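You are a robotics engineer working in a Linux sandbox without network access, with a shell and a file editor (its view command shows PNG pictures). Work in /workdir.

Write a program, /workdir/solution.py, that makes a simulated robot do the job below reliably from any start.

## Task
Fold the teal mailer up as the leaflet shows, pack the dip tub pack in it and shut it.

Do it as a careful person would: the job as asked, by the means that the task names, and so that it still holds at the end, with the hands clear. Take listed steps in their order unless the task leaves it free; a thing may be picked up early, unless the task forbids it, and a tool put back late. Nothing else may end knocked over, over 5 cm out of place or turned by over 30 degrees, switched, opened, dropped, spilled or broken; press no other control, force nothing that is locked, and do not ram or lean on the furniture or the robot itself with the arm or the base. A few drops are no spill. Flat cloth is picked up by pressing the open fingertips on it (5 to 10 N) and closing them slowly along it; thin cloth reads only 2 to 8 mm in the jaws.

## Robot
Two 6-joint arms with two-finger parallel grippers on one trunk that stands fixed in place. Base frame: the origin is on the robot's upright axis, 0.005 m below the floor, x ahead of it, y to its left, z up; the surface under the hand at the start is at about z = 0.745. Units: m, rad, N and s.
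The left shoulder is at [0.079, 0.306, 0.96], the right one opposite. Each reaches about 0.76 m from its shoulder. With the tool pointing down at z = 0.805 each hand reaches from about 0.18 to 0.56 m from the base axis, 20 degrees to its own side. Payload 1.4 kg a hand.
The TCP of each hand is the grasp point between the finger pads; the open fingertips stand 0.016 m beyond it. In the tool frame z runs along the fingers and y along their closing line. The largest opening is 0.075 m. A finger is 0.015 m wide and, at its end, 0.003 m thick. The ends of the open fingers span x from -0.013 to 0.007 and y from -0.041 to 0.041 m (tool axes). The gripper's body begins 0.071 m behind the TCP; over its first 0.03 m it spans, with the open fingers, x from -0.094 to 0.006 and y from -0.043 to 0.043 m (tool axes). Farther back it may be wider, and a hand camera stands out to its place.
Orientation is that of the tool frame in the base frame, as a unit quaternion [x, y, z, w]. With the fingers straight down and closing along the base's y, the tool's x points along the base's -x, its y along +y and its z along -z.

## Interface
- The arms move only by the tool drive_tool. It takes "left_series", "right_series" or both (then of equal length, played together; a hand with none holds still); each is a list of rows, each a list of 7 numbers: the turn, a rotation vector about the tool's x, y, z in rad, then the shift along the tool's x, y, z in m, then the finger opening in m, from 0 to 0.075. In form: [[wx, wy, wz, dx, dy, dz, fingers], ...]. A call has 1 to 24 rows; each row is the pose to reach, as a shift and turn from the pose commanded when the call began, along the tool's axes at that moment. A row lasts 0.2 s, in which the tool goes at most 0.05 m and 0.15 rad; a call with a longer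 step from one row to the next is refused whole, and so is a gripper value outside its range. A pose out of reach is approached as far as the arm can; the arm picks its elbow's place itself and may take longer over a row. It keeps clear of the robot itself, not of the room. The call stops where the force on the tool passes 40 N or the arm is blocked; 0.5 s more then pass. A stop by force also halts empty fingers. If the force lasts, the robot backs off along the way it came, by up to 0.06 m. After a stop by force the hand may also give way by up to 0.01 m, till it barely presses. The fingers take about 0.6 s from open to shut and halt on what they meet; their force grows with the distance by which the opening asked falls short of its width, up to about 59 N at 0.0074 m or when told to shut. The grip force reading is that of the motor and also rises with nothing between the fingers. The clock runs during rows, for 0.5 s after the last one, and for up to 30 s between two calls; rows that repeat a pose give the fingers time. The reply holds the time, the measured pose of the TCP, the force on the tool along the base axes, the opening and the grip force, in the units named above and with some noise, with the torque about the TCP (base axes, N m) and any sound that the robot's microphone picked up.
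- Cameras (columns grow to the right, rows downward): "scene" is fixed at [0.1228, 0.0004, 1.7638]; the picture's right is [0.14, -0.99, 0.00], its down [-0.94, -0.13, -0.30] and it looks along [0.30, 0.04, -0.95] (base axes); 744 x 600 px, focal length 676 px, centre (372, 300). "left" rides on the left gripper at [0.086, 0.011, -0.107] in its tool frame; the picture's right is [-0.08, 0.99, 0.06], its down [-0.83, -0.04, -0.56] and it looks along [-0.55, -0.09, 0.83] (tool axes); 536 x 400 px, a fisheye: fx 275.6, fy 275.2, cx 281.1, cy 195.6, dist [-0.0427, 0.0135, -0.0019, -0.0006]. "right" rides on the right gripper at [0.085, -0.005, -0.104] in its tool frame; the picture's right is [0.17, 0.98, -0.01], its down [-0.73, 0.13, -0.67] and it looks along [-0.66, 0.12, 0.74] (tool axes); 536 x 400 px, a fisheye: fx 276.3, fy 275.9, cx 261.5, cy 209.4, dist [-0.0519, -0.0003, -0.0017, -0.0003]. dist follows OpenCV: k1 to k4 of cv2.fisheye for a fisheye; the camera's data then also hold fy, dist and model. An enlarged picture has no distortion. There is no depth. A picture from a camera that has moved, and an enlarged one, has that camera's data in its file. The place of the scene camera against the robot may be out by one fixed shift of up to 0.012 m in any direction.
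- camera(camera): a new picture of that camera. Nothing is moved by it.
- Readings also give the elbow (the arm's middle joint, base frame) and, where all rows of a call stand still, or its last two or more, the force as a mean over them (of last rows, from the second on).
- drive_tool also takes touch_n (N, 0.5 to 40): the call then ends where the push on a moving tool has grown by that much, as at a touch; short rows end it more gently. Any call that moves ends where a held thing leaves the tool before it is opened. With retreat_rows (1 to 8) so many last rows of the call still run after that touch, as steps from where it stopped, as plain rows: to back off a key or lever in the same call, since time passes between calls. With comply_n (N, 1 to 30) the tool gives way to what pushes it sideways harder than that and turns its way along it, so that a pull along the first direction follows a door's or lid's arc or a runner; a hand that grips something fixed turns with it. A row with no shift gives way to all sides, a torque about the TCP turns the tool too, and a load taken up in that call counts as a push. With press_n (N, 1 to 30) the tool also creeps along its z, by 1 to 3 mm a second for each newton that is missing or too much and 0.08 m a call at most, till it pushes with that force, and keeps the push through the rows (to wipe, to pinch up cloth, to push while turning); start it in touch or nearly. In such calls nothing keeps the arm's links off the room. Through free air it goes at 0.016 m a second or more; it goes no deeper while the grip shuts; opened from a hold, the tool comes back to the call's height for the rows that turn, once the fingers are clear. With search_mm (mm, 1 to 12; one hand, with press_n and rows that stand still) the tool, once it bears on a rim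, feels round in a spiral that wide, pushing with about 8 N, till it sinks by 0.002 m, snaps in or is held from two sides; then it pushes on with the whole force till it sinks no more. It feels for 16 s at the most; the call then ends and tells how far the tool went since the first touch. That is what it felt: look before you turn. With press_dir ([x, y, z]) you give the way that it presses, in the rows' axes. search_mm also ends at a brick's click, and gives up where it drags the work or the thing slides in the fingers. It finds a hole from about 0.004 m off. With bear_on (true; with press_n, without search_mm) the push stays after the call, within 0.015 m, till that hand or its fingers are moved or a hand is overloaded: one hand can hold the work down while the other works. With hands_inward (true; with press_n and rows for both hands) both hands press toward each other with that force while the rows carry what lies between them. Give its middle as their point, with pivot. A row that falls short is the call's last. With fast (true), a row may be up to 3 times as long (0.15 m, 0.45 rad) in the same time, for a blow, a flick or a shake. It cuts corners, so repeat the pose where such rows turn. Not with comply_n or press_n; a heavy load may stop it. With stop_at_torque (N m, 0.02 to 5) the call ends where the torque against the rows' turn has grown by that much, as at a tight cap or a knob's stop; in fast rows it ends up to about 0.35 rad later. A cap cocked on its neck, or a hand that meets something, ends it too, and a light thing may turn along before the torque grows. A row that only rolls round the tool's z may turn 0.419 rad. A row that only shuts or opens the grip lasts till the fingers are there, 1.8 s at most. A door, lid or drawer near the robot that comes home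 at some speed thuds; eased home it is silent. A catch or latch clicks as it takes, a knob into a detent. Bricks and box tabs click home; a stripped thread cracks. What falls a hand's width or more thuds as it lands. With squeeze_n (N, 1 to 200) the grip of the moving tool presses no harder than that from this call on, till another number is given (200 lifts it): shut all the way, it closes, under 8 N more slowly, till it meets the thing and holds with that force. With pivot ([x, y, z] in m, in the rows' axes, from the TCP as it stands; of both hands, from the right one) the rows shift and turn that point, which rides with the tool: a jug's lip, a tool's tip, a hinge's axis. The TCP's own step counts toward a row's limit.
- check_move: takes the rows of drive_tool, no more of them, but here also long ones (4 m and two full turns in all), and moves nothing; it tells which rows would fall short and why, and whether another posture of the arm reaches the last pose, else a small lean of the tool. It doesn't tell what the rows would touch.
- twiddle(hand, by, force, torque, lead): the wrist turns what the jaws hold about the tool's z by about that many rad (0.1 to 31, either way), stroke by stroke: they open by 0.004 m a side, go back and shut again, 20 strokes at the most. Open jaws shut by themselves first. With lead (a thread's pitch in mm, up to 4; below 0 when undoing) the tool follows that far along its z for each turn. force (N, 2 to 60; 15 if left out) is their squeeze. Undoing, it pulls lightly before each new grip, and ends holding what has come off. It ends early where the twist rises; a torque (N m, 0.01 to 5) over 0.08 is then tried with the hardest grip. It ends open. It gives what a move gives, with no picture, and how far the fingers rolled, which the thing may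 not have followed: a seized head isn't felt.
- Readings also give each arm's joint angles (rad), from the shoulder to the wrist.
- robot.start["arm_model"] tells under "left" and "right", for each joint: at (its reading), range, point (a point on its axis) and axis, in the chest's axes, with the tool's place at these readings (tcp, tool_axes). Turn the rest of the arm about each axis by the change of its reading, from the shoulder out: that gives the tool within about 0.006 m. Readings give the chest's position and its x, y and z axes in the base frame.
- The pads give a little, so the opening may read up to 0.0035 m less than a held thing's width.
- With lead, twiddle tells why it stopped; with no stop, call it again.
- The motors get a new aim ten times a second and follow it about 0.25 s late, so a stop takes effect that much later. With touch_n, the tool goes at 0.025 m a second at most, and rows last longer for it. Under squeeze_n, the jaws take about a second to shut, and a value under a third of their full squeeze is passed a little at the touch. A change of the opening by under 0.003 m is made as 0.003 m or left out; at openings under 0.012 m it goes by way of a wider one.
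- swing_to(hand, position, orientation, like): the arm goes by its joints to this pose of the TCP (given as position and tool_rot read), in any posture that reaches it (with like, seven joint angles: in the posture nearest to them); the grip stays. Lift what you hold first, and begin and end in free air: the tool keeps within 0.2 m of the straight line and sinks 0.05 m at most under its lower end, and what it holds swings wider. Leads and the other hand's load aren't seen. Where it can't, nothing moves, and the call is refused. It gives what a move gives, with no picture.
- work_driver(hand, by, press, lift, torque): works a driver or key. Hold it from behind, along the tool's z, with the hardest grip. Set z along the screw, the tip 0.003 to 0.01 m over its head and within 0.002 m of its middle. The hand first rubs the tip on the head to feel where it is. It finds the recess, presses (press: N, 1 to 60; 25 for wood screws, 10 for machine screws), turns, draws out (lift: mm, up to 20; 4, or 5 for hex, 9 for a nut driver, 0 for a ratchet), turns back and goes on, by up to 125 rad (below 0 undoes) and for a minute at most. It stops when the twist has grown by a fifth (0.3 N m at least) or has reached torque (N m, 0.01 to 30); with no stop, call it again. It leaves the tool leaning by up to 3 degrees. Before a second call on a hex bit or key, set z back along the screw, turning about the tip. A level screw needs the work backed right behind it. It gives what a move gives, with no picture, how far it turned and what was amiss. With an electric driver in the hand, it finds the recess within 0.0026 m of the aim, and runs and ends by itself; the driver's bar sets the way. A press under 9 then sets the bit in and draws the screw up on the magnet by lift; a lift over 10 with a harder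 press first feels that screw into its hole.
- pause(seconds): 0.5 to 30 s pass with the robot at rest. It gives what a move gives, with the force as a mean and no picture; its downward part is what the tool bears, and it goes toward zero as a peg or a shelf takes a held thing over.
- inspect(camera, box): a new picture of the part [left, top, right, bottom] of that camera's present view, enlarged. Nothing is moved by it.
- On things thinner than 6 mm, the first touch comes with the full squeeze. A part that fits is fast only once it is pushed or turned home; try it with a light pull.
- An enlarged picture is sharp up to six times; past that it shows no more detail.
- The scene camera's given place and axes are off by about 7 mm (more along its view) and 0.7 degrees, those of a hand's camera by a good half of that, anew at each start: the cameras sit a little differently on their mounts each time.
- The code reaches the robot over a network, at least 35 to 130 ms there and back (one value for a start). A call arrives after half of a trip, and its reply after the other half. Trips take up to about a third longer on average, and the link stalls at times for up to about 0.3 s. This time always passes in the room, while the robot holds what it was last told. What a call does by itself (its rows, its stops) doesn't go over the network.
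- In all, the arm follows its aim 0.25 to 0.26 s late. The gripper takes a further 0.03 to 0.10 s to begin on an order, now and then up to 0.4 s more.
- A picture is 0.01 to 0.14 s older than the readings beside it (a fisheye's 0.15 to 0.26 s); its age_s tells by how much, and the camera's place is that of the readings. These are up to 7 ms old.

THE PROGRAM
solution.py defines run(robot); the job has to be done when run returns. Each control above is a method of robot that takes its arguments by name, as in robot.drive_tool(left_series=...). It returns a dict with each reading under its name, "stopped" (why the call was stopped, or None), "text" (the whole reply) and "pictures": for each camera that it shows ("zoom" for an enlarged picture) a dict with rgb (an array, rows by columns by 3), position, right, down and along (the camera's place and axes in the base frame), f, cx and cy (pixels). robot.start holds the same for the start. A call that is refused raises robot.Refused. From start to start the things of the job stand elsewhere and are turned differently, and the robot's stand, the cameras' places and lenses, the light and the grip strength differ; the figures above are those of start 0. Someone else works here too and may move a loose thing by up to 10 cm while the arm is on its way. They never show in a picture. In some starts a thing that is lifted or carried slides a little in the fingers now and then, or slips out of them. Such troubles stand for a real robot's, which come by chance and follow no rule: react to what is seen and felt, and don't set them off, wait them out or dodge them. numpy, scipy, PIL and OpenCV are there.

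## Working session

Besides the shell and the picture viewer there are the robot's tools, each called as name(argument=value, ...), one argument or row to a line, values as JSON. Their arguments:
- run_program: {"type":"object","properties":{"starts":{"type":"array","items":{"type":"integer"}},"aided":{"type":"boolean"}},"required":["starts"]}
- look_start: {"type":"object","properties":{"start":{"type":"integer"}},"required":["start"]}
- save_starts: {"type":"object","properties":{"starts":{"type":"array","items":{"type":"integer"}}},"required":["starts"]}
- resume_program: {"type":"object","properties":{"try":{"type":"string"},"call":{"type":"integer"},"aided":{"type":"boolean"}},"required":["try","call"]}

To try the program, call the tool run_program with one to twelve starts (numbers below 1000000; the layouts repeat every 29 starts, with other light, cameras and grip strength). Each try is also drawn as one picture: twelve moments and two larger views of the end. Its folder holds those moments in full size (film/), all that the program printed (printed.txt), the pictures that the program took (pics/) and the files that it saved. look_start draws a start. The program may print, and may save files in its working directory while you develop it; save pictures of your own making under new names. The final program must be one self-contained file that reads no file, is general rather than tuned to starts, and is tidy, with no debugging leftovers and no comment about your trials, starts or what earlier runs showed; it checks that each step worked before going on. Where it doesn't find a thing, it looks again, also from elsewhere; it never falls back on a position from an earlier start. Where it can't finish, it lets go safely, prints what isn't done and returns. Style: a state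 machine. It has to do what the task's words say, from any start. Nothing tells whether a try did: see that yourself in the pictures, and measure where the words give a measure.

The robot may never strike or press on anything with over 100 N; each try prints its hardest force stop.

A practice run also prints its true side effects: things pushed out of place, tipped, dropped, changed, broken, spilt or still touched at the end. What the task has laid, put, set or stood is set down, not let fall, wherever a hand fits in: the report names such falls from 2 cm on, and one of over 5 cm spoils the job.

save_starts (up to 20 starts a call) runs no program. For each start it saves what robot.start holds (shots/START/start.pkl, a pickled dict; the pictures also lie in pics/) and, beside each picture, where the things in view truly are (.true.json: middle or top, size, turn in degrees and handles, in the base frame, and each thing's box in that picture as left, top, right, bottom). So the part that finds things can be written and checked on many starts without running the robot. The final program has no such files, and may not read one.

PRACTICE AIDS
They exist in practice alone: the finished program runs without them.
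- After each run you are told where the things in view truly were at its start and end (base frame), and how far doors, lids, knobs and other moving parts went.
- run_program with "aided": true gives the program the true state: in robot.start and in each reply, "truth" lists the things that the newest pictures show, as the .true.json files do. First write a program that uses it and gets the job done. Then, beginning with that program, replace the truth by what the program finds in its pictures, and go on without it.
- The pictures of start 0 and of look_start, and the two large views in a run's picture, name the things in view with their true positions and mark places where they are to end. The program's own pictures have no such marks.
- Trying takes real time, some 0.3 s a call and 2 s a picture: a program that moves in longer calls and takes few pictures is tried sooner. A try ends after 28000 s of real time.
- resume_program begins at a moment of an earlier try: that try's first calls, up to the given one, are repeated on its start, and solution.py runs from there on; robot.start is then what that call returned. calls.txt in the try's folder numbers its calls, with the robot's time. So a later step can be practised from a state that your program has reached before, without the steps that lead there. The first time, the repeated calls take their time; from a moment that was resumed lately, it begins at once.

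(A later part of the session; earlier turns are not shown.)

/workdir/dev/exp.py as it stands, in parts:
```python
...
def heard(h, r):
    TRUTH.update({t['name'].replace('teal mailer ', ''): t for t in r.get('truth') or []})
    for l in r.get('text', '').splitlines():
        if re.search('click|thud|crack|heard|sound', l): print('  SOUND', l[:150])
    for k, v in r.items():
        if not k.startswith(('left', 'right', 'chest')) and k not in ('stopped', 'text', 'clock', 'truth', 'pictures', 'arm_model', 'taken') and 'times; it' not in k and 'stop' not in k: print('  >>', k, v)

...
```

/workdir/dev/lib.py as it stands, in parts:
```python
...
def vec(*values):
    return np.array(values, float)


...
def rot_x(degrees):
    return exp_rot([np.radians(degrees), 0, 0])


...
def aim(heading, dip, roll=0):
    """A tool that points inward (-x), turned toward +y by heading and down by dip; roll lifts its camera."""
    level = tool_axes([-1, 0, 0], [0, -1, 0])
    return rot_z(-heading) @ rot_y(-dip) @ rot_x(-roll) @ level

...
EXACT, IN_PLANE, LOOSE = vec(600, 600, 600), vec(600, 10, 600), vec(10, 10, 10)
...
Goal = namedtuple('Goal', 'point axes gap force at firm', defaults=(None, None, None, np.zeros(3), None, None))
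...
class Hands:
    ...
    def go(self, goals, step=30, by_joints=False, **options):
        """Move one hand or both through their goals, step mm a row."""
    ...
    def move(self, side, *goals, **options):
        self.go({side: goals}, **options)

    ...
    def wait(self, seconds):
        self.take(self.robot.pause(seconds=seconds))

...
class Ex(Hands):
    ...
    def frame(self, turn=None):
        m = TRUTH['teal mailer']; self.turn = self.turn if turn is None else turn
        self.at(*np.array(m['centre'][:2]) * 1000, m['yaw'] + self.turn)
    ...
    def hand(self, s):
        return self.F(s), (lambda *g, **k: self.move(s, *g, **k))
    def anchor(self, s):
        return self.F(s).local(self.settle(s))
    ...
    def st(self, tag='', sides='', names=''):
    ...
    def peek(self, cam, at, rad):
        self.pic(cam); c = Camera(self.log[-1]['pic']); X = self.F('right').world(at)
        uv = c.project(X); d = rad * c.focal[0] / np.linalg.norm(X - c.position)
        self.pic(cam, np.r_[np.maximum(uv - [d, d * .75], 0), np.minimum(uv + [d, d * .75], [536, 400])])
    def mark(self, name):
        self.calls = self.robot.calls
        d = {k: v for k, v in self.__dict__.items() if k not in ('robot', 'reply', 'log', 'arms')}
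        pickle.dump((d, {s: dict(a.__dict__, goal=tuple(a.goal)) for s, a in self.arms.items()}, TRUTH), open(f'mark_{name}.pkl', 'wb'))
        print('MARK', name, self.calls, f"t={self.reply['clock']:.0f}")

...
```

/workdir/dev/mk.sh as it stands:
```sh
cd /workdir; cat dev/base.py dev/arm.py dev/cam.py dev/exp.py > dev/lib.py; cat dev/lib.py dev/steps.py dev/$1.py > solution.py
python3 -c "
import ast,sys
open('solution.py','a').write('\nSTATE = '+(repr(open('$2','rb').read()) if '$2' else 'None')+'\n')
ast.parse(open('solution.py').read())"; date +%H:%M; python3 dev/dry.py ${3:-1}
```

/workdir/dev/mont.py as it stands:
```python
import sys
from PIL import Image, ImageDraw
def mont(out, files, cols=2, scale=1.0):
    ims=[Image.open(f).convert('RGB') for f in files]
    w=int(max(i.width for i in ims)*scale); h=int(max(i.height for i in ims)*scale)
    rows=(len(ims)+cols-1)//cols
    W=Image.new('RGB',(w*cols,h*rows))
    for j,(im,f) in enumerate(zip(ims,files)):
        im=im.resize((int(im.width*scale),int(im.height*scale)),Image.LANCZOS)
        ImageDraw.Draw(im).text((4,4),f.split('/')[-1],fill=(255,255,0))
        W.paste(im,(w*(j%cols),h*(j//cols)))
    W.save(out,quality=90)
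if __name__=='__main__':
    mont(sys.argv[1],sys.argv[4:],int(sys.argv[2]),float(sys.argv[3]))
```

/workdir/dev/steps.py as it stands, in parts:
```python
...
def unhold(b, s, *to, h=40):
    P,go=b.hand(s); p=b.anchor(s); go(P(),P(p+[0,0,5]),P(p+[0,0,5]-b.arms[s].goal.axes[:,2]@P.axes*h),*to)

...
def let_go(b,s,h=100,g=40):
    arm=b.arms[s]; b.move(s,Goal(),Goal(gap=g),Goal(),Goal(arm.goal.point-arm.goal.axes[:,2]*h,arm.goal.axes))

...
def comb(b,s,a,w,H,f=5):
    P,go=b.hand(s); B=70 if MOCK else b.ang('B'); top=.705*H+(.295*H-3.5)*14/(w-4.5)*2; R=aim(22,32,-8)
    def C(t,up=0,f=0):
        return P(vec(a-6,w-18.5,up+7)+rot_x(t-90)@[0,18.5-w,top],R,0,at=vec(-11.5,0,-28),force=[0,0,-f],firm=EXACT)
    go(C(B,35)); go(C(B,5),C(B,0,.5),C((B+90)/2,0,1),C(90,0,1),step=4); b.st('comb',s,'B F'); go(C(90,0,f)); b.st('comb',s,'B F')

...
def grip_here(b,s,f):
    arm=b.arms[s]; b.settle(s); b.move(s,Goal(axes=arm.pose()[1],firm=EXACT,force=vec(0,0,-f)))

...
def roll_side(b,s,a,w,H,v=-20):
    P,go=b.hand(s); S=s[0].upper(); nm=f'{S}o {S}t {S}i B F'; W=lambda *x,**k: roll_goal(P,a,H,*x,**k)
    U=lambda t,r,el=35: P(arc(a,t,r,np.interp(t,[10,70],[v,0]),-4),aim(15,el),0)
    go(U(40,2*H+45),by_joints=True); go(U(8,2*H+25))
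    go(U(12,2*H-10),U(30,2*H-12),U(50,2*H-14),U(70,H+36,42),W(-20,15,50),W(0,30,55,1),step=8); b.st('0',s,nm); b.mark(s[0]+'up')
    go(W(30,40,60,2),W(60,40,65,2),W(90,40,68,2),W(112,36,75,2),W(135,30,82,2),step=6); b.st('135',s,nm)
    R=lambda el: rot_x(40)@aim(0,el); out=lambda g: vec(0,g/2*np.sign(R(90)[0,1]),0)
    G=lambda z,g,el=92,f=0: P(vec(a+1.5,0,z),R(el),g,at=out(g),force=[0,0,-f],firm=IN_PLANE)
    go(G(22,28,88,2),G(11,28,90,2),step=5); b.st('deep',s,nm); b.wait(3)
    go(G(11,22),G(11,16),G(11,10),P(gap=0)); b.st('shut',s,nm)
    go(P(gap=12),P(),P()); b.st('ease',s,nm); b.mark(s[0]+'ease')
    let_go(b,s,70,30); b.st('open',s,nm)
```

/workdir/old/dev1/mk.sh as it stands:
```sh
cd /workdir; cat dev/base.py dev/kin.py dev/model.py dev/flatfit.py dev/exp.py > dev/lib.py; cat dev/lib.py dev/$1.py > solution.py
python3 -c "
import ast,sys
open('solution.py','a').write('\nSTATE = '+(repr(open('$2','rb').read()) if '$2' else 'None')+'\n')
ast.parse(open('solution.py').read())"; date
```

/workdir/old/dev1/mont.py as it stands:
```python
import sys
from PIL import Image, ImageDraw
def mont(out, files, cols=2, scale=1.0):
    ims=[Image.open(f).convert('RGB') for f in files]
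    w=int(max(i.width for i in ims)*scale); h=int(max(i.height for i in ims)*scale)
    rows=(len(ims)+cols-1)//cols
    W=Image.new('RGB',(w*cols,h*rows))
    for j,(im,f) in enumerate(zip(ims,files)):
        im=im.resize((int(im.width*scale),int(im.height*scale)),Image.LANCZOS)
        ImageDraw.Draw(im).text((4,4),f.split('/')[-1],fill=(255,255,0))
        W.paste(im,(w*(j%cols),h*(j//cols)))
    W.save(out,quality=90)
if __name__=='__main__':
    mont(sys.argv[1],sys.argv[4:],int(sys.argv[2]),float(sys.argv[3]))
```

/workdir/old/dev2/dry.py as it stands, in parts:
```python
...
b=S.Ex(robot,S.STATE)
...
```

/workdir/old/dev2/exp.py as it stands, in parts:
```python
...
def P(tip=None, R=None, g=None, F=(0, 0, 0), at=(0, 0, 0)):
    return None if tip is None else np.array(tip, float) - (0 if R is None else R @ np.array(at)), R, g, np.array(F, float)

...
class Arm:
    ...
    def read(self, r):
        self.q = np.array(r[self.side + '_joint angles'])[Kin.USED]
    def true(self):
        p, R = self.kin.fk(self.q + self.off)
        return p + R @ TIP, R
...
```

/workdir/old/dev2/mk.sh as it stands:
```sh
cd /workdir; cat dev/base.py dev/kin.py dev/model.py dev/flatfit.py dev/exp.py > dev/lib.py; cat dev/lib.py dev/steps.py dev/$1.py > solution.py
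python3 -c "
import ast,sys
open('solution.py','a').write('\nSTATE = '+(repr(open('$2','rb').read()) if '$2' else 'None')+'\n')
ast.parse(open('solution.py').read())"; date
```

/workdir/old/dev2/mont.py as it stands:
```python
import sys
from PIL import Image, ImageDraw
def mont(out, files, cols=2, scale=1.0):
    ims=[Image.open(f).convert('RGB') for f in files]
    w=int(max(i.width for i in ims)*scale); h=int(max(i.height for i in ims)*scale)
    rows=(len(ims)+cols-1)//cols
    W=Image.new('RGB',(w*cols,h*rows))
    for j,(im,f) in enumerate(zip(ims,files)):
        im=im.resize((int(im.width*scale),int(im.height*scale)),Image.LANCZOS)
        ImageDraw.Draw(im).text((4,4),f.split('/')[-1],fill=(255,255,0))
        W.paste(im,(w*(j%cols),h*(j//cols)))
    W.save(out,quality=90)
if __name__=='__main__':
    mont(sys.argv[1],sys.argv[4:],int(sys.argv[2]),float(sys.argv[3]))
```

resume_program(
  try="059_start1",
  call=151,
  aided=true,
)

```text
start 1: the program ran to its end; ended at 307 s after 39 calls; force stops 0; side effects: tub mailer right inner is still touched; picture: runs/063_start1/film.png
truly, at the start (base frame, m): teal mailer middle [0.304, 0.076, 0.737], turned -93.0 degrees; dip tub pack middle [0.604, -0.197, 0.756], turned 151.0 degrees; teal mailer inside top [0.308, 0.076, 0.738], turned -93.0 degrees; teal mailer left outer wall middle [0.311, 0.199, 0.737], turned to -0.0 degrees (shut 90.0, open 0.0); teal mailer left front ear middle [0.234, 0.195, 0.737], turned to -0.0 degrees (shut 90.0, open 0.0); teal mailer left wall top middle [0.313, 0.229, 0.737], turned to 0.0 degrees (shut 90.0, open 0.0); teal mailer left back ear middle [0.387, 0.187, 0.737], turned to 0.0 degrees (shut 90.0, open 0.0); teal mailer left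 inner wall middle [0.314, 0.259, 0.737], turned to 0.0 degrees (shut 90.0, open 0.0); teal mailer front wall middle [0.227, 0.08, 0.737], turned to -0.0 degrees (shut 90.0, open 0.0); teal mailer back wall middle [0.382, 0.072, 0.737], turned to -0.0 degrees (shut 90.0, open 0.0); teal mailer left lid wing middle [0.465, 0.171, 0.737], turned to 0.0 degrees (shut 90.0, open 0.0); teal mailer lid middle [0.459, 0.068, 0.737], turned to -0.0 degrees (shut 90.0, open 0.0); teal mailer right outer wall middle [0.298, -0.047, 0.737], turned to -0.0 degrees (shut 90.0, open 0.0); teal mailer right front ear middle [0.221, -0.035, 0.737], turned to -0.0 degrees (shut 90.0, open 0.0); teal mailer right back ear middle [0.375, -0.043, 0.737], turned to 0.0 degrees (shut 90.0, open 0.0); teal mailer right wall top middle [0.296, -0.077, 0.737], turned to 0.0 degrees (shut 90.0, open 0.0)
truly, at the end (base frame, m): teal mailer middle [0.377, 0.095, 0.737], turned -109.0 degrees; dip tub pack middle [0.604, -0.197, 0.756], turned 151.0 degrees; teal mailer inside top [0.38, 0.094, 0.738], turned -109.0 degrees; teal mailer back wall middle [0.43, 0.076, 0.764], turned to 78.8 degrees (shut 90.0, open 0.0); teal mailer right inner wall middle [0.329, -0.041, 0.81], turned to 2.9 degrees (shut 90.0, open 0.0); teal mailer right wall top middle [0.334, -0.027, 0.784], turned to 3.1 degrees (shut 90.0, open 0.0); teal mailer front wall middle [0.316, 0.116, 0.76], turned to 60.2 degrees (shut 90.0, open 0.0); teal mailer lid middle [0.444, 0.071, 0.839], turned to 0.1 degrees (shut 90.0, open 0.0); teal mailer right back ear middle [0.379, -0.001, 0.767], turned to 96.7 degrees (shut 90.0, open 0.0); teal mailer left back ear middle [0.439, 0.171, 0.767], turned to 89.2 degrees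 (shut 90.0, open 0.0); teal mailer right outer wall middle [0.34, -0.011, 0.759], turned to 54.5 degrees (shut 90.0, open 0.0); teal mailer right lid wing middle [0.409, -0.027, 0.839], turned to 0.0 degrees (shut 90.0, open 0.0); teal mailer left front ear middle [0.365, 0.196, 0.77], turned to 93.6 degrees (shut 90.0, open 0.0); teal mailer right front ear middle [0.305, 0.025, 0.77], turned to 97.6 degrees (shut 90.0, open 0.0); teal mailer left outer wall middle [0.417, 0.209, 0.747], turned to 21.2 degrees (shut 90.0, open 0.0); teal mailer left lid wing middle [0.478, 0.17, 0.839], turned to 0.7 degrees (shut 90.0, open 0.0)
truly, parts that move: teal mailer left outer wall turns from 90 (shut) to 0 (open) degrees: -0 at the start, -0 to 51.7 on the way, 21.2 at the end; teal mailer left front ear turns from 90 (shut) to 0 (open) degrees: -0 at the start, -0 to 157.7 on the way, 93.6 at the end; teal mailer left wall top turns from 90 (shut) to 0 (open) degrees: 0 at the start, 0 to 8.4 on the way, 1.2 at the end; teal mailer left back ear turns from 90 (shut) to 0 (open) degrees: 0 at the start, 0 to 161.4 on the way, 89.2 at the end; teal mailer left inner wall turns from 90 (shut) to 0 (open) degrees: 0 at the start, 0 to 7.2 on the way, 1.3 at the end; teal mailer front wall turns from 90 (shut) to 0 (open) degrees: -0 at the start, -0 to 89.7 on the way, 60.2 at the end; teal mailer back wall turns from 90 (shut) to 0 (open) degrees: -0 at the start, -0 to 91.3 on the way, 78.8 at the end; teal mailer left lid wing turns from 90 (shut) to 0 (open) degrees: 0 at the start, 0 to 0.8 on the way, 0.7 at the end
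 r[35 -60 18] e[0 -3 1] F[0 1 -3] g2.1 m[0 -3 0]-91 F=73 
touch l[88 1 58] e[-1 1 3] F[0 0 -1] g74.9 m[0 0 0]-91 B=68 F=72 Lbe=100 
alone l[86 4 57] e[-3 4 3] F[1 -1 -2] g74.9 m[0 0 0]-91 B=65 F=61 Lbe=104 
35 l[88 0 47] e[-1 0 4] F[-1 0 -5] g34.8 m[0 1 0]-92 B=83 F=61 Lbe=96 
19 l[89 0 41] e[0 0 1] F[0 0 -4] g18.6 m[0 2 0]-93 B=91 F=62 Lbe=93 
24 l[87 0 42] e[-2 1 2] F[0 0 -5] g23.2 m[0 3 0]-93 B=89 F=59 Lbe=97 Lfe=98 
MARK comb 171 t=275
0 r[97 -4 82] e[-2 -4 -2] F[0 0 1] g29.9 m[-44 -14 9]-96/5 B=82 F=60 Lbe=89 Lfe=94 Ri=5 Ro=51 Rt=6 
MARK rup 179 t=291
135 r[85 -4 26] e[15 -4 -9] F[0 -1 2] g31.6 m[-65 -13 0]-98 B=82 F=60 Ri=6 Ro=66 Rt=7 
deep r[102 -6 5] e[5 -6 -6] F[0 0 0] g28.5 m[-65 -13 0]-98 B=82 F=60 Ri=6 Ro=77 Rt=7 
shut r[97 -3 8] e[0 -3 -3] F[0 0 2] m[-66 -13 0]-99 B=82 F=60 Ri=5 Ro=74 Rt=5 
ease r[99 -2 9] e[2 -2 -2] F[0 0 1] g12.0 m[-66 -13 0]-99 B=82 F=60 Ri=5 Ro=74 Rt=5 
MARK rease 188 t=304
open r[94 -44 66] e[-1 1 1] F[0 0 0] g30.0 m[-93 -24 0]-109 B=79 F=60 Ri=3 Ro=55 Rt=3 
MARK rside 190 t=306
```

```bash
cd /workdir
cat > dev/e19.py <<'E'
def main(b, a, w, H):
    d=a,w,H; s='right'; b.frame(); P,go=b.hand(s); nm='F B Rt Ri Ro'
    b.move('left',Goal(force=vec(0,0,-5)))
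    R=aim(35,50)
    G=lambda z,f=0: P(vec(a-6,-5,z),R,0,at=vec(0,0,-6),force=[0,0,-f],firm=EXACT)
    go(P([a-5,-40,H+35]),G(H+25)); go(G(H+7,1),step=3); b.anchor(s); b.st('touch',s,nm)
    for f in (5,10,15,20,25):
        go(P(force=[0,0,-f])); b.st(f'p{f}',s,nm)
    b.wait(5); unhold(b,s); b.st('off',s,nm); b.mark('pressed')
E
sh dev/mk.sh e19 runs/061_start1/mark_rside.pkl
```

```text
10:34
dry ok
```

resume_program(
  try="061_start1",
  call=189,
  aided=true,
)

```text
start 1: the program ran to its end; ended at 323 s after 19 calls; force stops 0; side effects: tub mailer left front ear is still touched; tub mailer left back ear is still touched; picture: runs/064_start1/film.png
truly, at the start (base frame, m): teal mailer middle [0.304, 0.076, 0.737], turned -93.0 degrees; dip tub pack middle [0.604, -0.197, 0.756], turned 151.0 degrees; teal mailer inside top [0.308, 0.076, 0.738], turned -93.0 degrees; teal mailer left outer wall middle [0.311, 0.199, 0.737], turned to -0.0 degrees (shut 90.0, open 0.0); teal mailer left front ear middle [0.234, 0.195, 0.737], turned to -0.0 degrees (shut 90.0, open 0.0); teal mailer left wall top middle [0.313, 0.229, 0.737], turned to 0.0 degrees (shut 90.0, open 0.0); teal mailer left back ear middle [0.387, 0.187, 0.737], turned to 0.0 degrees (shut 90.0, open 0.0); teal mailer left inner wall middle [0.314, 0.259, 0.737], turned to 0.0 degrees (shut 90.0, open 0.0); teal mailer front wall middle [0.227, 0.08, 0.737], turned to -0.0 degrees (shut 90.0, open 0.0); teal mailer back wall middle [0.382, 0.072, 0.737], turned to -0.0 degrees (shut 90.0, open 0.0); teal mailer left lid wing middle [0.465, 0.171, 0.737], turned to 0.0 degrees (shut 90.0, open 0.0); teal mailer lid middle [0.459, 0.068, 0.737], turned to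 -0.0 degrees (shut 90.0, open 0.0); teal mailer right outer wall middle [0.298, -0.047, 0.737], turned to -0.0 degrees (shut 90.0, open 0.0); teal mailer right front ear middle [0.221, -0.035, 0.737], turned to -0.0 degrees (shut 90.0, open 0.0); teal mailer right back ear middle [0.375, -0.043, 0.737], turned to 0.0 degrees (shut 90.0, open 0.0); teal mailer right wall top middle [0.296, -0.077, 0.737], turned to 0.0 degrees (shut 90.0, open 0.0)
truly, at the end (base frame, m): teal mailer middle [0.395, 0.0, 0.737], turned -92.0 degrees; dip tub pack middle [0.604, -0.197, 0.756], turned 151.0 degrees; teal mailer inside top [0.398, 0.0, 0.738], turned -92.0 degrees; teal mailer left front ear middle [0.368, 0.092, 0.764], turned to 95.8 degrees (shut 90.0, open 0.0); teal mailer left back ear middle [0.43, 0.091, 0.765], turned to 90.6 degrees (shut 90.0, open 0.0); teal mailer left outer wall middle [0.4, 0.121, 0.747], turned to 22.4 degrees (shut 90.0, open 0.0); teal mailer right wall top middle [0.391, -0.093, 0.792], turned to 70.0 degrees (shut 90.0, open 0.0); teal mailer left wall top middle [0.401, 0.149, 0.759], turned to 1.3 degrees (shut 90.0, open 0.0); teal mailer right front ear middle [0.36, -0.091, 0.764], turned to 89.4 degrees (shut 90.0, open 0.0); teal mailer right outer wall middle [0.391, -0.096, 0.764], turned to 89.7 degrees (shut 90.0, open 0.0); teal mailer right inner wall middle [0.391, -0.088, 0.767], turned to 107.4 degrees (shut 90.0, open 0.0); teal mailer left lid wing middle [0.461, 0.101, 0.84], turned to -0.7 degrees (shut 90.0, open 0.0); teal mailer front wall middle [0.342, 0.002, 0.764], turned to 85.7 degrees (shut 90.0, open 0.0); teal mailer right lid wing middle [0.452, -0.106, 0.84], turned to 0.0 degrees (shut 90.0,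 open 0.0); teal mailer left inner wall middle [0.402, 0.176, 0.771], turned to 1.3 degrees (shut 90.0, open 0.0); teal mailer back wall middle [0.449, -0.002, 0.764], turned to 84.2 degrees (shut 90.0, open 0.0)
truly, parts that move: teal mailer left outer wall turns from 90 (shut) to 0 (open) degrees: -0 at the start, -0 to 22.4 on the way, 22.4 at the end; teal mailer left front ear turns from 90 (shut) to 0 (open) degrees: -0 at the start, -0 to 95.8 on the way, 95.8 at the end; teal mailer left wall top turns from 90 (shut) to 0 (open) degrees: 0 at the start, 0 to 1.3 on the way, 1.3 at the end; teal mailer left back ear turns from 90 (shut) to 0 (open) degrees: 0 at the start, 0 to 90.6 on the way, 90.6 at the end; teal mailer left inner wall turns from 90 (shut) to 0 (open) degrees: 0 at the start, 0 to 1.3 on the way, 1.3 at the end; teal mailer front wall turns from 90 (shut) to 0 (open) degrees: -0 at the start, -0 to 85.7 on the way, 85.7 at the end; teal mailer back wall turns from 90 (shut) to 0 (open) degrees: -0 at the start, -0 to 84.2 on the way, 84.2 at the end; teal mailer left lid wing turns from 90 (shut) to 0 (open) degrees: 0 at the start, -0.7 to 0 on the way, -0.7 at the end
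touch r[89 -8 62] e[0 0 0] F[0 1 -1] m[0 0 0]-92 B=84 F=86 Ri=108 Ro=90 Rt=70 
p5 r[89 -9 61] e[1 -1 -1] F[1 0 -4] m[0 0 0]-92 B=84 F=86 Ri=108 Ro=90 Rt=70 
p10 r[92 -8 60] e[3 0 -2] F[-1 0 -10] m[0 0 0]-92 B=84 F=86 Ri=108 Ro=90 Rt=70 
p15 r[91 -10 59] e[3 -2 -3] F[0 0 -13] m[0 0 0]-92 B=84 F=86 Ri=108 Ro=90 Rt=70 
p20 r[94 -9 57] e[5 -1 -5] F[-1 0 -20] m[0 0 0]-92 B=84 F=86 Ri=108 Ro=90 Rt=70 
p25 r[93 -13 55] e[5 -5 -7] F[1 -1 -23] m[0 0 0]-92 B=84 F=86 Ri=108 Ro=90 Rt=70 
off r[114 -26 93] e[0 2 2] F[0 0 0] m[0 0 0]-92 B=84 F=86 Ri=107 Ro=90 Rt=70 
MARK pressed 208 t=323
```

```bash
cd /workdir
cat > dev/e19.py <<'E'
def main(b, a, w, H):
    d=a,w,H; s='right'; b.frame(); P,go=b.hand(s); nm='F B Rt Ri Ro'
    go(P([a+60,-60,H+80]))
    L,gol=b.hand('left'); p=b.anchor('left'); gol(L(),L(p+[0,-5,30])); gol(L([0,-5,60],aim(25,30,15),0)); b.st('',s,nm)
    b.peek('left',(a-7,25,2),16); b.peek('left',(a-7,5,20),65); b.mark('peek')
    gol(L([a-25,-5,H+15],aim(30,80,0),0)); b.peek('left',(-a+7,25,2),22); b.peek('left',(-a-105,-25,43),22)
E
sh dev/mk.sh e19 runs/064_start1/mark_pressed.pkl
```

```text
10:36
dry ok
```

resume_program(
  try="064_start1",
  call=208,
  aided=true,
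)

```text
start 1: the program ran to its end; ended at 331 s after 16 calls; force stops 0; side effects: none; picture: runs/065_start1/film.png
truly, at the start (base frame, m): teal mailer middle [0.304, 0.076, 0.737], turned -93.0 degrees; dip tub pack middle [0.604, -0.197, 0.756], turned 151.0 degrees; teal mailer inside top [0.308, 0.076, 0.738], turned -93.0 degrees; teal mailer left outer wall middle [0.311, 0.199, 0.737], turned to -0.0 degrees (shut 90.0, open 0.0); teal mailer left front ear middle [0.234, 0.195, 0.737], turned to -0.0 degrees (shut 90.0, open 0.0); teal mailer left wall top middle [0.313, 0.229, 0.737], turned to 0.0 degrees (shut 90.0, open 0.0); teal mailer left back ear middle [0.387, 0.187, 0.737], turned to 0.0 degrees (shut 90.0, open 0.0); teal mailer left inner wall middle [0.314, 0.259, 0.737], turned to 0.0 degrees (shut 90.0, open 0.0); teal mailer front wall middle [0.227, 0.08, 0.737], turned to -0.0 degrees (shut 90.0, open 0.0); teal mailer back wall middle [0.382, 0.072, 0.737], turned to -0.0 degrees (shut 90.0, open 0.0); teal mailer left lid wing middle [0.465, 0.171, 0.737], turned to 0.0 degrees (shut 90.0, open 0.0); teal mailer lid middle [0.459, 0.068, 0.737], turned to -0.0 degrees (shut 90.0, open 0.0); teal mailer right outer wall middle [0.298, -0.047, 0.737], turned to -0.0 degrees (shut 90.0, open 0.0); teal mailer right front ear middle [0.221, -0.035, 0.737], turned to -0.0 degrees (shut 90.0, open 0.0); teal mailer right back ear middle [0.375, -0.043, 0.737], turned to 0.0 degrees (shut 90.0, open 0.0); teal mailer right wall top middle [0.296, -0.077, 0.737], turned to 0.0 degrees (shut 90.0, open 0.0)
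truly, at the end (base frame, m): teal mailer middle [0.403, 0.004, 0.737], turned -97.0 degrees; dip tub pack middle [0.604, -0.197, 0.756], turned 151.0 degrees; teal mailer inside top [0.407, 0.004, 0.738], turned -97.0 degrees; teal mailer left front ear middle [0.382, 0.099, 0.766], turned to 93.8 degrees (shut 90.0, open 0.0); teal mailer left back ear middle [0.446, 0.092, 0.765], turned to 90.8 degrees (shut 90.0, open 0.0); teal mailer left lid wing middle [0.478, 0.099, 0.84], turned to -0.7 degrees (shut 90.0, open 0.0); teal mailer left outer wall middle [0.419, 0.124, 0.747], turned to 22.1 degrees (shut 90.0, open 0.0); teal mailer front wall middle [0.349, 0.011, 0.763], turned to 81.6 degrees (shut 90.0, open 0.0); teal mailer left wall top middle [0.422, 0.152, 0.759], turned to 1.3 degrees (shut 90.0, open 0.0); teal mailer lid middle [0.464, -0.004, 0.84], turned to 0.0 degrees (shut 90.0, open 0.0); teal mailer back wall middle [0.457, -0.003, 0.764], turned to 84.0 degrees (shut 90.0, open 0.0); teal mailer left inner wall middle [0.426, 0.179, 0.771], turned to 1.3 degrees (shut 90.0, open 0.0); teal mailer right wall top middle [0.391, -0.088, 0.792], turned to 69.9 degrees (shut 90.0, open 0.0); teal mailer tuck flap middle [0.471, -0.005, 0.913], turned to 1.3 degrees (shut 90.0, open 0.0); teal mailer right lid wing middle [0.451, -0.107, 0.84], turned to 0.0 degrees (shut 90.0, open 0.0); teal mailer right front ear middle [0.359, -0.083, 0.766], turned to 89.6 degrees (shut 90.0, open 0.0)
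truly, parts that move: teal mailer left outer wall turns from 90 (shut) to 0 (open) degrees: -0 at the start, -0 to 22.4 on the way, 22.1 at the end; teal mailer left front ear turns from 90 (shut) to 0 (open) degrees: -0 at the start, -0 to 95.9 on the way, 93.8 at the end; teal mailer left wall top turns from 90 (shut) to 0 (open) degrees: 0 at the start, 0 to 1.3 on the way, 1.3 at the end; teal mailer left back ear turns from 90 (shut) to 0 (open) degrees: 0 at the start, 0 to 90.8 on the way, 90.8 at the end; teal mailer left inner wall turns from 90 (shut) to 0 (open) degrees: 0 at the start, 0 to 1.3 on the way, 1.3 at the end; teal mailer front wall turns from 90 (shut) to 0 (open) degrees: -0 at the start, -0 to 85.7 on the way, 81.6 at the end; teal mailer back wall turns from 90 (shut) to 0 (open) degrees: -0 at the start, -0 to 84.2 on the way, 84 at the end; teal mailer left lid wing turns from 90 (shut) to 0 (open) degrees: 0 at the start, -0.7 to 0 on the way, -0.7 at the end
 r[156 -58 136] e[0 2 2] F[0 0 0] m[0 0 0]-92 B=84 F=82 Ri=107 Ro=90 Rt=70 
MARK peek 218 t=328
```

```bash
cd /workdir && python3 dev/mont.py view/a.jpg 2 1 runs/065_start1/pics/*zoom.png
```

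```text
(no output)
```

View /workdir/view/a.jpg

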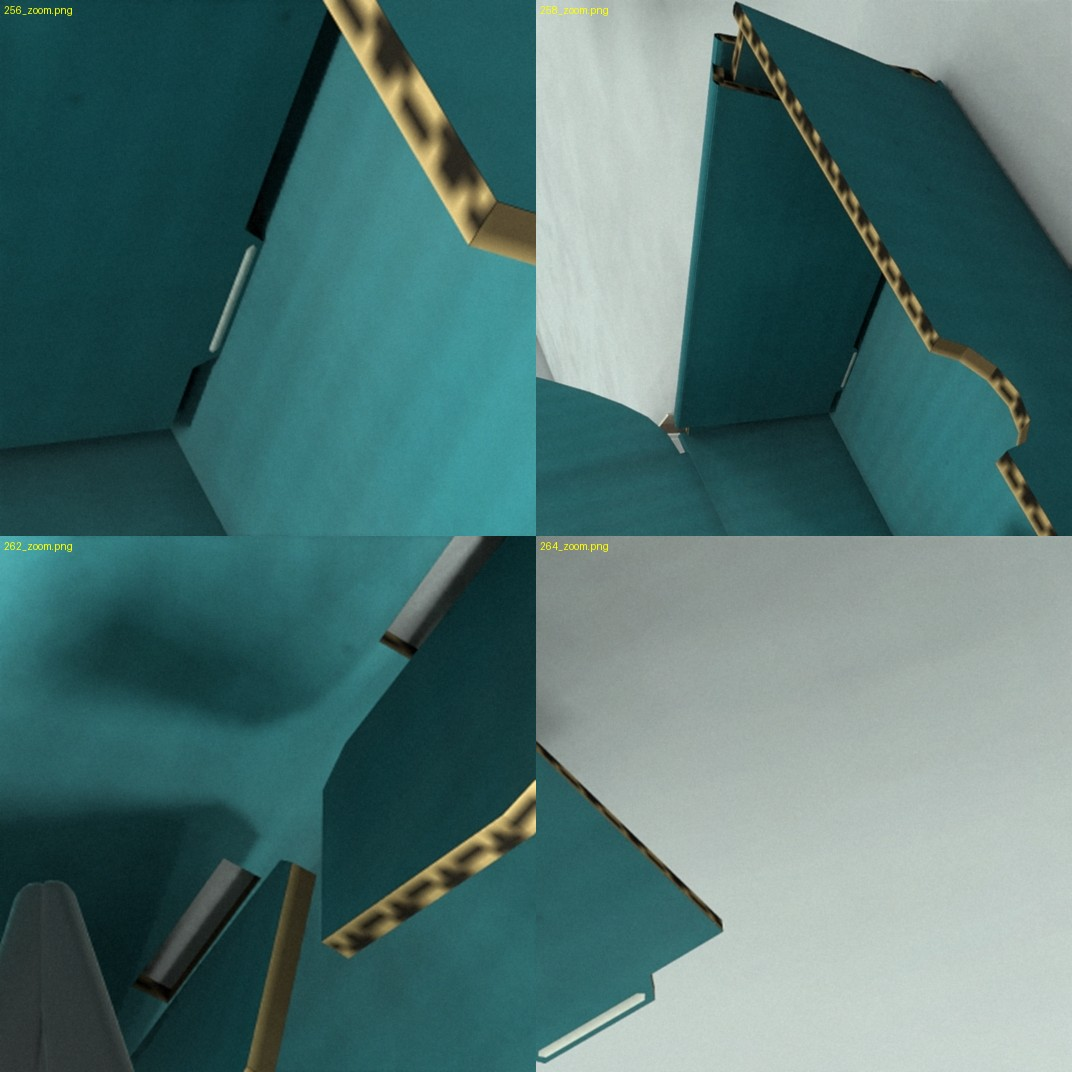

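```bash
cd /workdir
cat > dev/e19.py <<'E'
def main(b, a, w, H):
    d=a,w,H; s='right'; b.frame(); P,go=b.hand(s); nm='F B Rt Ri Ro'
    G=lambda z,g,f=0: P(vec(a-3.3,0,z),rot_x(35)@aim(0,90),g,force=[0,0,-f],firm=IN_PLANE)
    go(G(H+25,35)); go(G(25,35),step=10); go(G(25,0),P(),P(),squeeze_n=8); b.st('pinch',s,nm); b.anchor(s)
    for f in (10,16,22,28):
        go(P(force=[0,0,-f])); b.st(f'p{f}',s,nm)
    go(P()); let_go(b,s,70,30); b.st('off',s,nm); b.mark('pressed')
E
sh dev/mk.sh e19 runs/064_start1/mark_pressed.pkl
```

```text
10:38
dry ok
```

resume_program(
  try="064_start1",
  call=208,
  aided=true,
)

```text
start 1: the program ran to its end; ended at 343 s after 18 calls; force stops 0; side effects: tub mailer left front ear is still touched; tub mailer left back ear is still touched; picture: runs/066_start1/film.png
truly, at the start (base frame, m): teal mailer middle [0.304, 0.076, 0.737], turned -93.0 degrees; dip tub pack middle [0.604, -0.197, 0.756], turned 151.0 degrees; teal mailer inside top [0.308, 0.076, 0.738], turned -93.0 degrees; teal mailer left outer wall middle [0.311, 0.199, 0.737], turned to -0.0 degrees (shut 90.0, open 0.0); teal mailer left front ear middle [0.234, 0.195, 0.737], turned to -0.0 degrees (shut 90.0, open 0.0); teal mailer left wall top middle [0.313, 0.229, 0.737], turned to 0.0 degrees (shut 90.0, open 0.0); teal mailer left back ear middle [0.387, 0.187, 0.737], turned to 0.0 degrees (shut 90.0, open 0.0); teal mailer left inner wall middle [0.314, 0.259, 0.737], turned to 0.0 degrees (shut 90.0, open 0.0); teal mailer front wall middle [0.227, 0.08, 0.737], turned to -0.0 degrees (shut 90.0, open 0.0); teal mailer back wall middle [0.382, 0.072, 0.737], turned to -0.0 degrees (shut 90.0, open 0.0); teal mailer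 left lid wing middle [0.465, 0.171, 0.737], turned to 0.0 degrees (shut 90.0, open 0.0); teal mailer lid middle [0.459, 0.068, 0.737], turned to -0.0 degrees (shut 90.0, open 0.0); teal mailer right outer wall middle [0.298, -0.047, 0.737], turned to -0.0 degrees (shut 90.0, open 0.0); teal mailer right front ear middle [0.221, -0.035, 0.737], turned to -0.0 degrees (shut 90.0, open 0.0); teal mailer right back ear middle [0.375, -0.043, 0.737], turned to 0.0 degrees (shut 90.0, open 0.0); teal mailer right wall top middle [0.296, -0.077, 0.737], turned to 0.0 degrees (shut 90.0, open 0.0)
truly, at the end (base frame, m): teal mailer middle [0.395, 0.0, 0.737], turned -92.0 degrees; dip tub pack middle [0.604, -0.197, 0.756], turned 151.0 degrees; teal mailer inside top [0.399, 0.0, 0.738], turned -92.0 degrees; teal mailer left front ear middle [0.368, 0.091, 0.764], turned to 96.0 degrees (shut 90.0, open 0.0); teal mailer left back ear middle [0.43, 0.091, 0.765], turned to 91.1 degrees (shut 90.0, open 0.0); teal mailer left outer wall middle [0.399, 0.121, 0.747], turned to 22.3 degrees (shut 90.0, open 0.0); teal mailer right wall top middle [0.392, -0.093, 0.792], turned to 79.8 degrees (shut 90.0, open 0.0); teal mailer left wall top middle [0.4, 0.149, 0.759], turned to 1.3 degrees (shut 90.0, open 0.0); teal mailer right front ear middle [0.361, -0.092, 0.764], turned to 89.4 degrees (shut 90.0, open 0.0); teal mailer right inner wall middle [0.392, -0.09, 0.766], turned to 100.1 degrees (shut 90.0, open 0.0); teal mailer right outer wall middle [0.392, -0.096, 0.764], turned to 89.6 degrees (shut 90.0, open 0.0); teal mailer left lid wing middle [0.46, 0.102, 0.84], turned to -0.7 degrees (shut 90.0, open 0.0); teal mailer front wall middle [0.342, 0.001, 0.764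], turned to 85.7 degrees (shut 90.0, open 0.0); teal mailer left inner wall middle [0.401, 0.176, 0.771], turned to 1.3 degrees (shut 90.0, open 0.0); teal mailer back wall middle [0.449, -0.002, 0.764], turned to 84.5 degrees (shut 90.0, open 0.0); teal mailer right lid wing middle [0.453, -0.106, 0.84], turned to 0.0 degrees (shut 90.0, open 0.0)
truly, parts that move: teal mailer left outer wall turns from 90 (shut) to 0 (open) degrees: -0 at the start, -0 to 22.4 on the way, 22.3 at the end; teal mailer left front ear turns from 90 (shut) to 0 (open) degrees: -0 at the start, -0 to 96 on the way, 96 at the end; teal mailer left wall top turns from 90 (shut) to 0 (open) degrees: 0 at the start, 0 to 1.3 on the way, 1.3 at the end; teal mailer left back ear turns from 90 (shut) to 0 (open) degrees: 0 at the start, 0 to 91.1 on the way, 91.1 at the end; teal mailer left inner wall turns from 90 (shut) to 0 (open) degrees: 0 at the start, 0 to 1.3 on the way, 1.3 at the end; teal mailer front wall turns from 90 (shut) to 0 (open) degrees: -0 at the start, -0 to 85.7 on the way, 85.7 at the end; teal mailer back wall turns from 90 (shut) to 0 (open) degrees: -0 at the start, -0 to 84.5 on the way, 84.5 at the end; teal mailer left lid wing turns from 90 (shut) to 0 (open) degrees: 0 at the start, -0.7 to 0 on the way, -0.7 at the end
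pinch r[92 1 26] e[-1 1 1] F[0 1 -2] g8.9 m[0 0 0]-92 B=84 F=86 Ri=111 Ro=90 Rt=69 
p10 r[93 -1 25] e[1 -1 -2] F[0 0 -10] g8.9 m[0 0 0]-92 B=84 F=86 Ri=111 Ro=90 Rt=69 
p16 r[94 -2 24] e[3 -3 -3] F[0 -1 -13] g8.9 m[0 0 0]-92 B=84 F=86 Ri=111 Ro=90 Rt=69 
  SOUND heard: click, click
  >> heard click, click
p22 r[95 -3 21] e[3 -4 -6] F[0 0 -22] g9.2 m[0 0 0]-92 B=84 F=86 Ri=101 Ro=90 Rt=80 
p28 r[97 -7 14] e[5 -8 -12] F[1 -1 -24] g9.3 m[0 0 0]-92 B=84 F=86 Ri=101 Ro=90 Rt=80 
off r[90 -29 91] e[-1 0 1] F[0 0 -1] g30.1 m[0 0 0]-92 B=84 F=86 Ri=100 Ro=90 Rt=80 
MARK pressed 226 t=343
```

```bash
cd /workdir
python3 - <<'E'
s=open('/workdir/dev/exp.py').read()
i=s.index("    for l in r.get('text', '').splitlines():"); j=s.index("    for k, v in r.items():\n        if not k.start")
open('/workdir/dev/exp.py','w').write(s[:i]+s[j:])
s=open('/workdir/dev/steps.py').read()
i=s.index("    go(G(22,28,88,2),G(11,28,90,2),step=5)")
s=s[:i]+'''    go(G(22,28,88,2),G(14,28,90,2),step=5); b.st('deep',s,nm); b.wait(3)
    go(G(14,22),G(14,16),G(14,10),P(gap=0),squeeze_n=200); b.st('shut',s,nm); b.mark(s[0]+'shut')
    go(P(),P(),squeeze_n=9); b.anchor(s)
    for f in (16,22,28):
        go(P(force=[0,0,-f])); b.st(f'p{f}',s,nm)
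    go(P()); b.st('locked',s,nm)

def hold_side(b,s,a,w,H):
    P,go=b.hand(s); G=lambda z,g,f=0: P(vec(a-3.3,0,z),rot_x(30)@aim(0,90),g,force=[0,0,-f],firm=IN_PLANE)
    go(G(H+25,35)); go(G(25,35),step=10); go(G(25,0),P(),P(),squeeze_n=200); grip_here(b,s,5)
'''
open('/workdir/dev/steps.py','w').write(s)
E
cat > dev/e19.py <<'E'
def main(b, a, w, H):
    d=a,w,H; b.frame()
    for arm in b.arms.values(): arm.row=arm.q,arm.gap,arm.goal.force
    hold_side(b,'right',*d)
    L,gol=b.hand('left'); p=b.anchor('left'); gol(L(),L(p+[0,-5,30]),L(p+[80,-20,40])); b.st('free','l','F B'); b.frame(); b.mark('held')
    roll_side(b,'left',*d); let_go(b,'left',70,30); b.st('open','l','Lo Lt Li'); b.mark('lside')
E
sh dev/mk.sh e19 runs/066_start1/mark_pressed.pkl
```

```text
10:40
  dev l [0 8 0] [0.6 0.5 2.1 0.0 1.9 0.6] roll_side: go(P(force=[0,0,-f])); b.st(f'p{f}',s,nm)
dry ok
```

resume_program(
  try="066_start1",
  call=226,
  aided=true,
)

```text
start 1: the program ran to its end; ended at 388 s after 36 calls; force stops 0; side effects: tub mailer right side is still touched; tub mailer right inner is still touched; picture: runs/067_start1/film.png
truly, at the start (base frame, m): teal mailer middle [0.304, 0.076, 0.737], turned -93.0 degrees; dip tub pack middle [0.604, -0.197, 0.756], turned 151.0 degrees; teal mailer inside top [0.308, 0.076, 0.738], turned -93.0 degrees; teal mailer left outer wall middle [0.311, 0.199, 0.737], turned to -0.0 degrees (shut 90.0, open 0.0); teal mailer left front ear middle [0.234, 0.195, 0.737], turned to -0.0 degrees (shut 90.0, open 0.0); teal mailer left wall top middle [0.313, 0.229, 0.737], turned to 0.0 degrees (shut 90.0, open 0.0); teal mailer left back ear middle [0.387, 0.187, 0.737], turned to 0.0 degrees (shut 90.0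, open 0.0); teal mailer left inner wall middle [0.314, 0.259, 0.737], turned to 0.0 degrees (shut 90.0, open 0.0); teal mailer front wall middle [0.227, 0.08, 0.737], turned to -0.0 degrees (shut 90.0, open 0.0); teal mailer back wall middle [0.382, 0.072, 0.737], turned to -0.0 degrees (shut 90.0, open 0.0); teal mailer left lid wing middle [0.465, 0.171, 0.737], turned to 0.0 degrees (shut 90.0, open 0.0); teal mailer lid middle [0.459, 0.068, 0.737], turned to -0.0 degrees (shut 90.0, open 0.0); teal mailer right outer wall middle [0.298, -0.047, 0.737], turned to -0.0 degrees (shut 90.0, open 0.0); teal mailer right front ear middle [0.221, -0.035, 0.737], turned to -0.0 degrees (shut 90.0, open 0.0); teal mailer right back ear middle [0.375, -0.043, 0.737], turned to 0.0 degrees (shut 90.0, open 0.0); teal mailer right wall top middle [0.296, -0.077, 0.737], turned to 0.0 degrees (shut 90.0, open 0.0)
truly, at the end (base frame, m): teal mailer middle [0.396, -0.003, 0.737], turned -92.0 degrees; dip tub pack middle [0.604, -0.197, 0.756], turned 151.0 degrees; teal mailer inside top [0.4, -0.003, 0.738], turned -92.0 degrees; teal mailer right inner wall middle [0.393, -0.092, 0.766], turned to 100.4 degrees (shut 90.0, open 0.0); teal mailer right outer wall middle [0.393, -0.099, 0.764], turned to 90.0 degrees (shut 90.0, open 0.0); teal mailer right wall top middle [0.393, -0.095, 0.792], turned to 80.0 degrees (shut 90.0, open 0.0); teal mailer right front ear middle [0.364, -0.094, 0.763], turned to 89.5 degrees (shut 90.0, open 0.0); teal mailer right back ear middle [0.422, -0.096, 0.763], turned to 89.5 degrees (shut 90.0, open 0.0); teal mailer left wall top middle [0.399, 0.09, 0.792], turned to 79.7 degrees (shut 90.0, open 0.0); teal mailer left front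 ear middle [0.37, 0.091, 0.763], turned to 89.4 degrees (shut 90.0, open 0.0); teal mailer left inner wall middle [0.399, 0.086, 0.766], turned to 99.5 degrees (shut 90.0, open 0.0); teal mailer left outer wall middle [0.399, 0.093, 0.764], turned to 89.6 degrees (shut 90.0, open 0.0); teal mailer left back ear middle [0.428, 0.089, 0.763], turned to 89.4 degrees (shut 90.0, open 0.0); teal mailer right lid wing middle [0.447, -0.108, 0.841], turned to 0.0 degrees (shut 90.0, open 0.0); teal mailer left lid wing middle [0.454, 0.1, 0.841], turned to -1.3 degrees (shut 90.0, open 0.0); teal mailer front wall middle [0.345, -0.001, 0.764], turned to 88.9 degrees (shut 90.0, open 0.0)
truly, parts that move: teal mailer left outer wall turns from 90 (shut) to 0 (open) degrees: -0 at the start, -0 to 90.5 on the way, 89.6 at the end; teal mailer left front ear turns from 90 (shut) to 0 (open) degrees: -0 at the start, -0 to 96.1 on the way, 89.4 at the end; teal mailer left wall top turns from 90 (shut) to 0 (open) degrees: 0 at the start, 0 to 98.9 on the way, 79.7 at the end; teal mailer left back ear turns from 90 (shut) to 0 (open) degrees: 0 at the start, 0 to 92.5 on the way, 89.4 at the end; teal mailer left inner wall turns from 90 (shut) to 0 (open) degrees: 0 at the start, 0 to 109.1 on the way, 99.5 at the end; teal mailer front wall turns from 90 (shut) to 0 (open) degrees: -0 at the start, -0 to 88.9 on the way, 88.9 at the end; teal mailer back wall turns from 90 (shut) to 0 (open) degrees: -0 at the start, -0 to 87.5 on the way, 87.5 at the end; teal mailer left lid wing turns from 90 (shut) to 0 (open) degrees: 0 at the start, -1.3 to 0 on the way, -1.3 at the end
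free l[172 -16 90] e[2 3 -1] F[0 0 1] m[0 0 0]-92 B=87 F=86 
MARK held 236 t=352
0 l[98 -4 81] e[-1 -4 -3] F[0 0 1] g29.6 m[0 1 0]-92 B=87 F=87 Li=3 Lo=88 Lt=4 
MARK lup 243 t=364
135 l[68 5 40] e[-1 5 5] F[1 0 -3] g28.2 m[1 1 0]-92 B=87 F=87 Lbe=92 Li=36 Lo=90 Lt=99 
deep l[96 4 15] e[-1 4 1] F[0 -1 -1] g28.2 m[1 1 0]-92 B=87 F=87 Lfe=93 Li=58 Lo=90 Lt=98 
shut l[96 5 16] e[-2 5 2] F[0 -2 1] g8.6 m[3 1 0]-92 B=88 F=87 Lbe=90 Lfe=90 Li=109 Lo=90 Lt=71 
MARK lshut 250 t=376
  >> heard click, click
p16 l[95 -1 10] e[1 -5 -6] F[0 1 -16] g9.5 m[3 1 0]-92 B=88 F=88 Li=101 Lo=90 Lt=80 
p22 l[96 -2 3] e[2 -6 -13] F[1 -3 -15] g9.5 m[3 1 0]-92 B=88 F=88 Li=101 Lo=90 Lt=80 
p28 l[98 -5 1] e[4 -9 -16] F[1 -2 -22] g9.6 m[3 1 0]-92 B=88 F=89 Li=101 Lo=90 Lt=80 
locked l[96 3 10] e[2 -1 -7] F[0 -1 2] g9.3 m[3 1 1]-92/1 B=88 F=89 Li=101 Lo=90 Lt=80 
open l[91 -27 78] e[-1 2 0] F[0 0 0] g30.2 m[3 1 0]-92 Li=100 Lo=90 Lt=80 
MARK lside 262 t=388
```

```bash
cd /workdir
python3 - <<'E'
import json,glob,numpy as np
for n in sorted(int(p.split('/')[-1]) for p in glob.glob('shots/*')):
    T={}
    for f in glob.glob(f'shots/{n}/pics/*.true.json'):
        for t in json.load(open(f))['things']: T[t['name']]=t
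    m,p=T['teal mailer'],T.get('dip tub pack')
    s=f"{n:2d} m{np.round(np.array(m['centre'])*1000).astype(int)} {m['yaw']:5.0f} {m['size'][:2]}"
    if p:
        d=np.array(p['centre'][:2])-[.06,-.3]; rel=(p['yaw']-np.degrees(np.arctan2(d[1],d[0]))+90)%180-90
        s+=f" p{np.round(np.array(p['centre'][:2])*1000).astype(int)} {p['yaw']:5.0f} {p['size']} r={np.linalg.norm(d)*1000:.0f} rel={rel:.0f}"
    print(s,[k for k in T if not k.startswith(('teal','dip'))])
E
```

```text
 0 m[331 260 746]   -92 [0.199, 0.113] p[430  19]   107 [0.135, 0.047, 0.04] r=489 rel=66 []
 1 m[304  76 737]   -93 [0.192, 0.102] p[ 604 -197]   151 [0.135, 0.047, 0.04] r=554 rel=-40 []
 2 m[432 155 737]   -77 [0.207, 0.113] p[ 464 -153]  -166 [0.135, 0.047, 0.04] r=430 rel=-6 []
 3 m[477  74 737]   -62 [0.201, 0.114] p[ 674 -263]   -84 [0.135, 0.047, 0.04] r=615 rel=-87 []
 4 m[312 120 734]  -111 [0.201, 0.117] p[ 367 -157]   137 [0.135, 0.047, 0.04] r=339 rel=-68 []
 5 m[400 217 751]   -83 [0.201, 0.112] p[ 483 -127]    15 [0.135, 0.047, 0.04] r=457 rel=-7 []
 6 m[303  27 744]  -128 [0.185, 0.111] p[ 323 -253]   135 [0.135, 0.047, 0.04] r=267 rel=-55 []
 7 m[432 291 742]   -91 [0.202, 0.11] p[ 461 -124]   -47 [0.135, 0.047, 0.04] r=438 rel=-71 []
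 8 m[461 311 751]  -121 [0.195, 0.1] p[664 -42]    66 [0.135, 0.047, 0.04] r=657 rel=43 []
 9 m[472 154 745]  -110 [0.196, 0.109] p[ 412 -168]   -23 [0.135, 0.047, 0.04] r=376 rel=-44 []
10 m[326 118 733]  -134 [0.197, 0.111] p[ 486 -241]   -45 [0.135, 0.047, 0.04] r=430 rel=-53 []
11 m[269 107 732]   -89 [0.202, 0.11] p[ 363 -185]   174 [0.135, 0.047, 0.04] r=324 rel=-27 []
12 m[465 180 742]   -93 [0.188, 0.109] p[579 -75]    39 [0.135, 0.047, 0.04] r=566 rel=16 []
13 m[278 224 740]   -87 [0.199, 0.117] p[ 384 -180]   -25 [0.135, 0.047, 0.04] r=346 rel=-45 []
14 m[411 212 744]  -101 [0.203, 0.108] p[480 -90]    27 [0.135, 0.047, 0.04] r=470 rel=0 []
15 m[414 236 743]   -84 [0.206, 0.109] p[ 466 -148]    -6 [0.135, 0.047, 0.04] r=434 rel=-27 []
16 m[349 105 732]   -85 [0.195, 0.119] p[ 306 -215]  -145 [0.135, 0.047, 0.04] r=260 rel=16 []
17 m[347  68 742]  -120 [0.209, 0.106] p[ 461 -249]   102 [0.135, 0.047, 0.04] r=404 rel=-85 []
18 m[307 122 744]   -98 [0.195, 0.113] p[ 388 -218]  -179 [0.135, 0.047, 0.04] r=338 rel=-13 []
19 m[268 188 748]   -94 [0.207, 0.107] p[369 -80]    14 [0.135, 0.047, 0.04] r=379 rel=-21 []
20 m[470 197 739]   -97 [0.19, 0.112] p[666 -25]    73 [0.135, 0.047, 0.04] r=665 rel=49 []
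21 m[449 167 739]  -114 [0.19, 0.119] p[ 448 -139]    -4 [0.135, 0.047, 0.04] r=420 rel=-27 []
22 m[342 318 740]  -140 [0.188, 0.111] p[330  29]   -80 [0.135, 0.047, 0.04] r=426 rel=49 []
23 m[355  74 739]   -90 [0.186, 0.098] p[ 336 -248]   127 [0.135, 0.047, 0.04] r=281 rel=-64 []
24 m[440  63 739]  -103 [0.207, 0.115] p[ 388 -281]    33 [0.135, 0.047, 0.04] r=329 rel=30 []
25 m[336 212 734]   -98 [0.194, 0.101] p[371 -57]  -155 [0.135, 0.047, 0.04] r=395 rel=-13 []
26 m[378 218 746]   -92 [0.201, 0.111] p[520 -86]   -66 [0.135, 0.047, 0.04] r=507 rel=89 []
27 m[402 172 743]   -79 [0.205, 0.1] p[ 427 -145]   -92 [0.135, 0.047, 0.04] r=398 rel=65 []
28 m[450 156 739]  -103 [0.194, 0.109] p[ 528 -228]   104 [0.135, 0.047, 0.04] r=474 rel=-85 []
```

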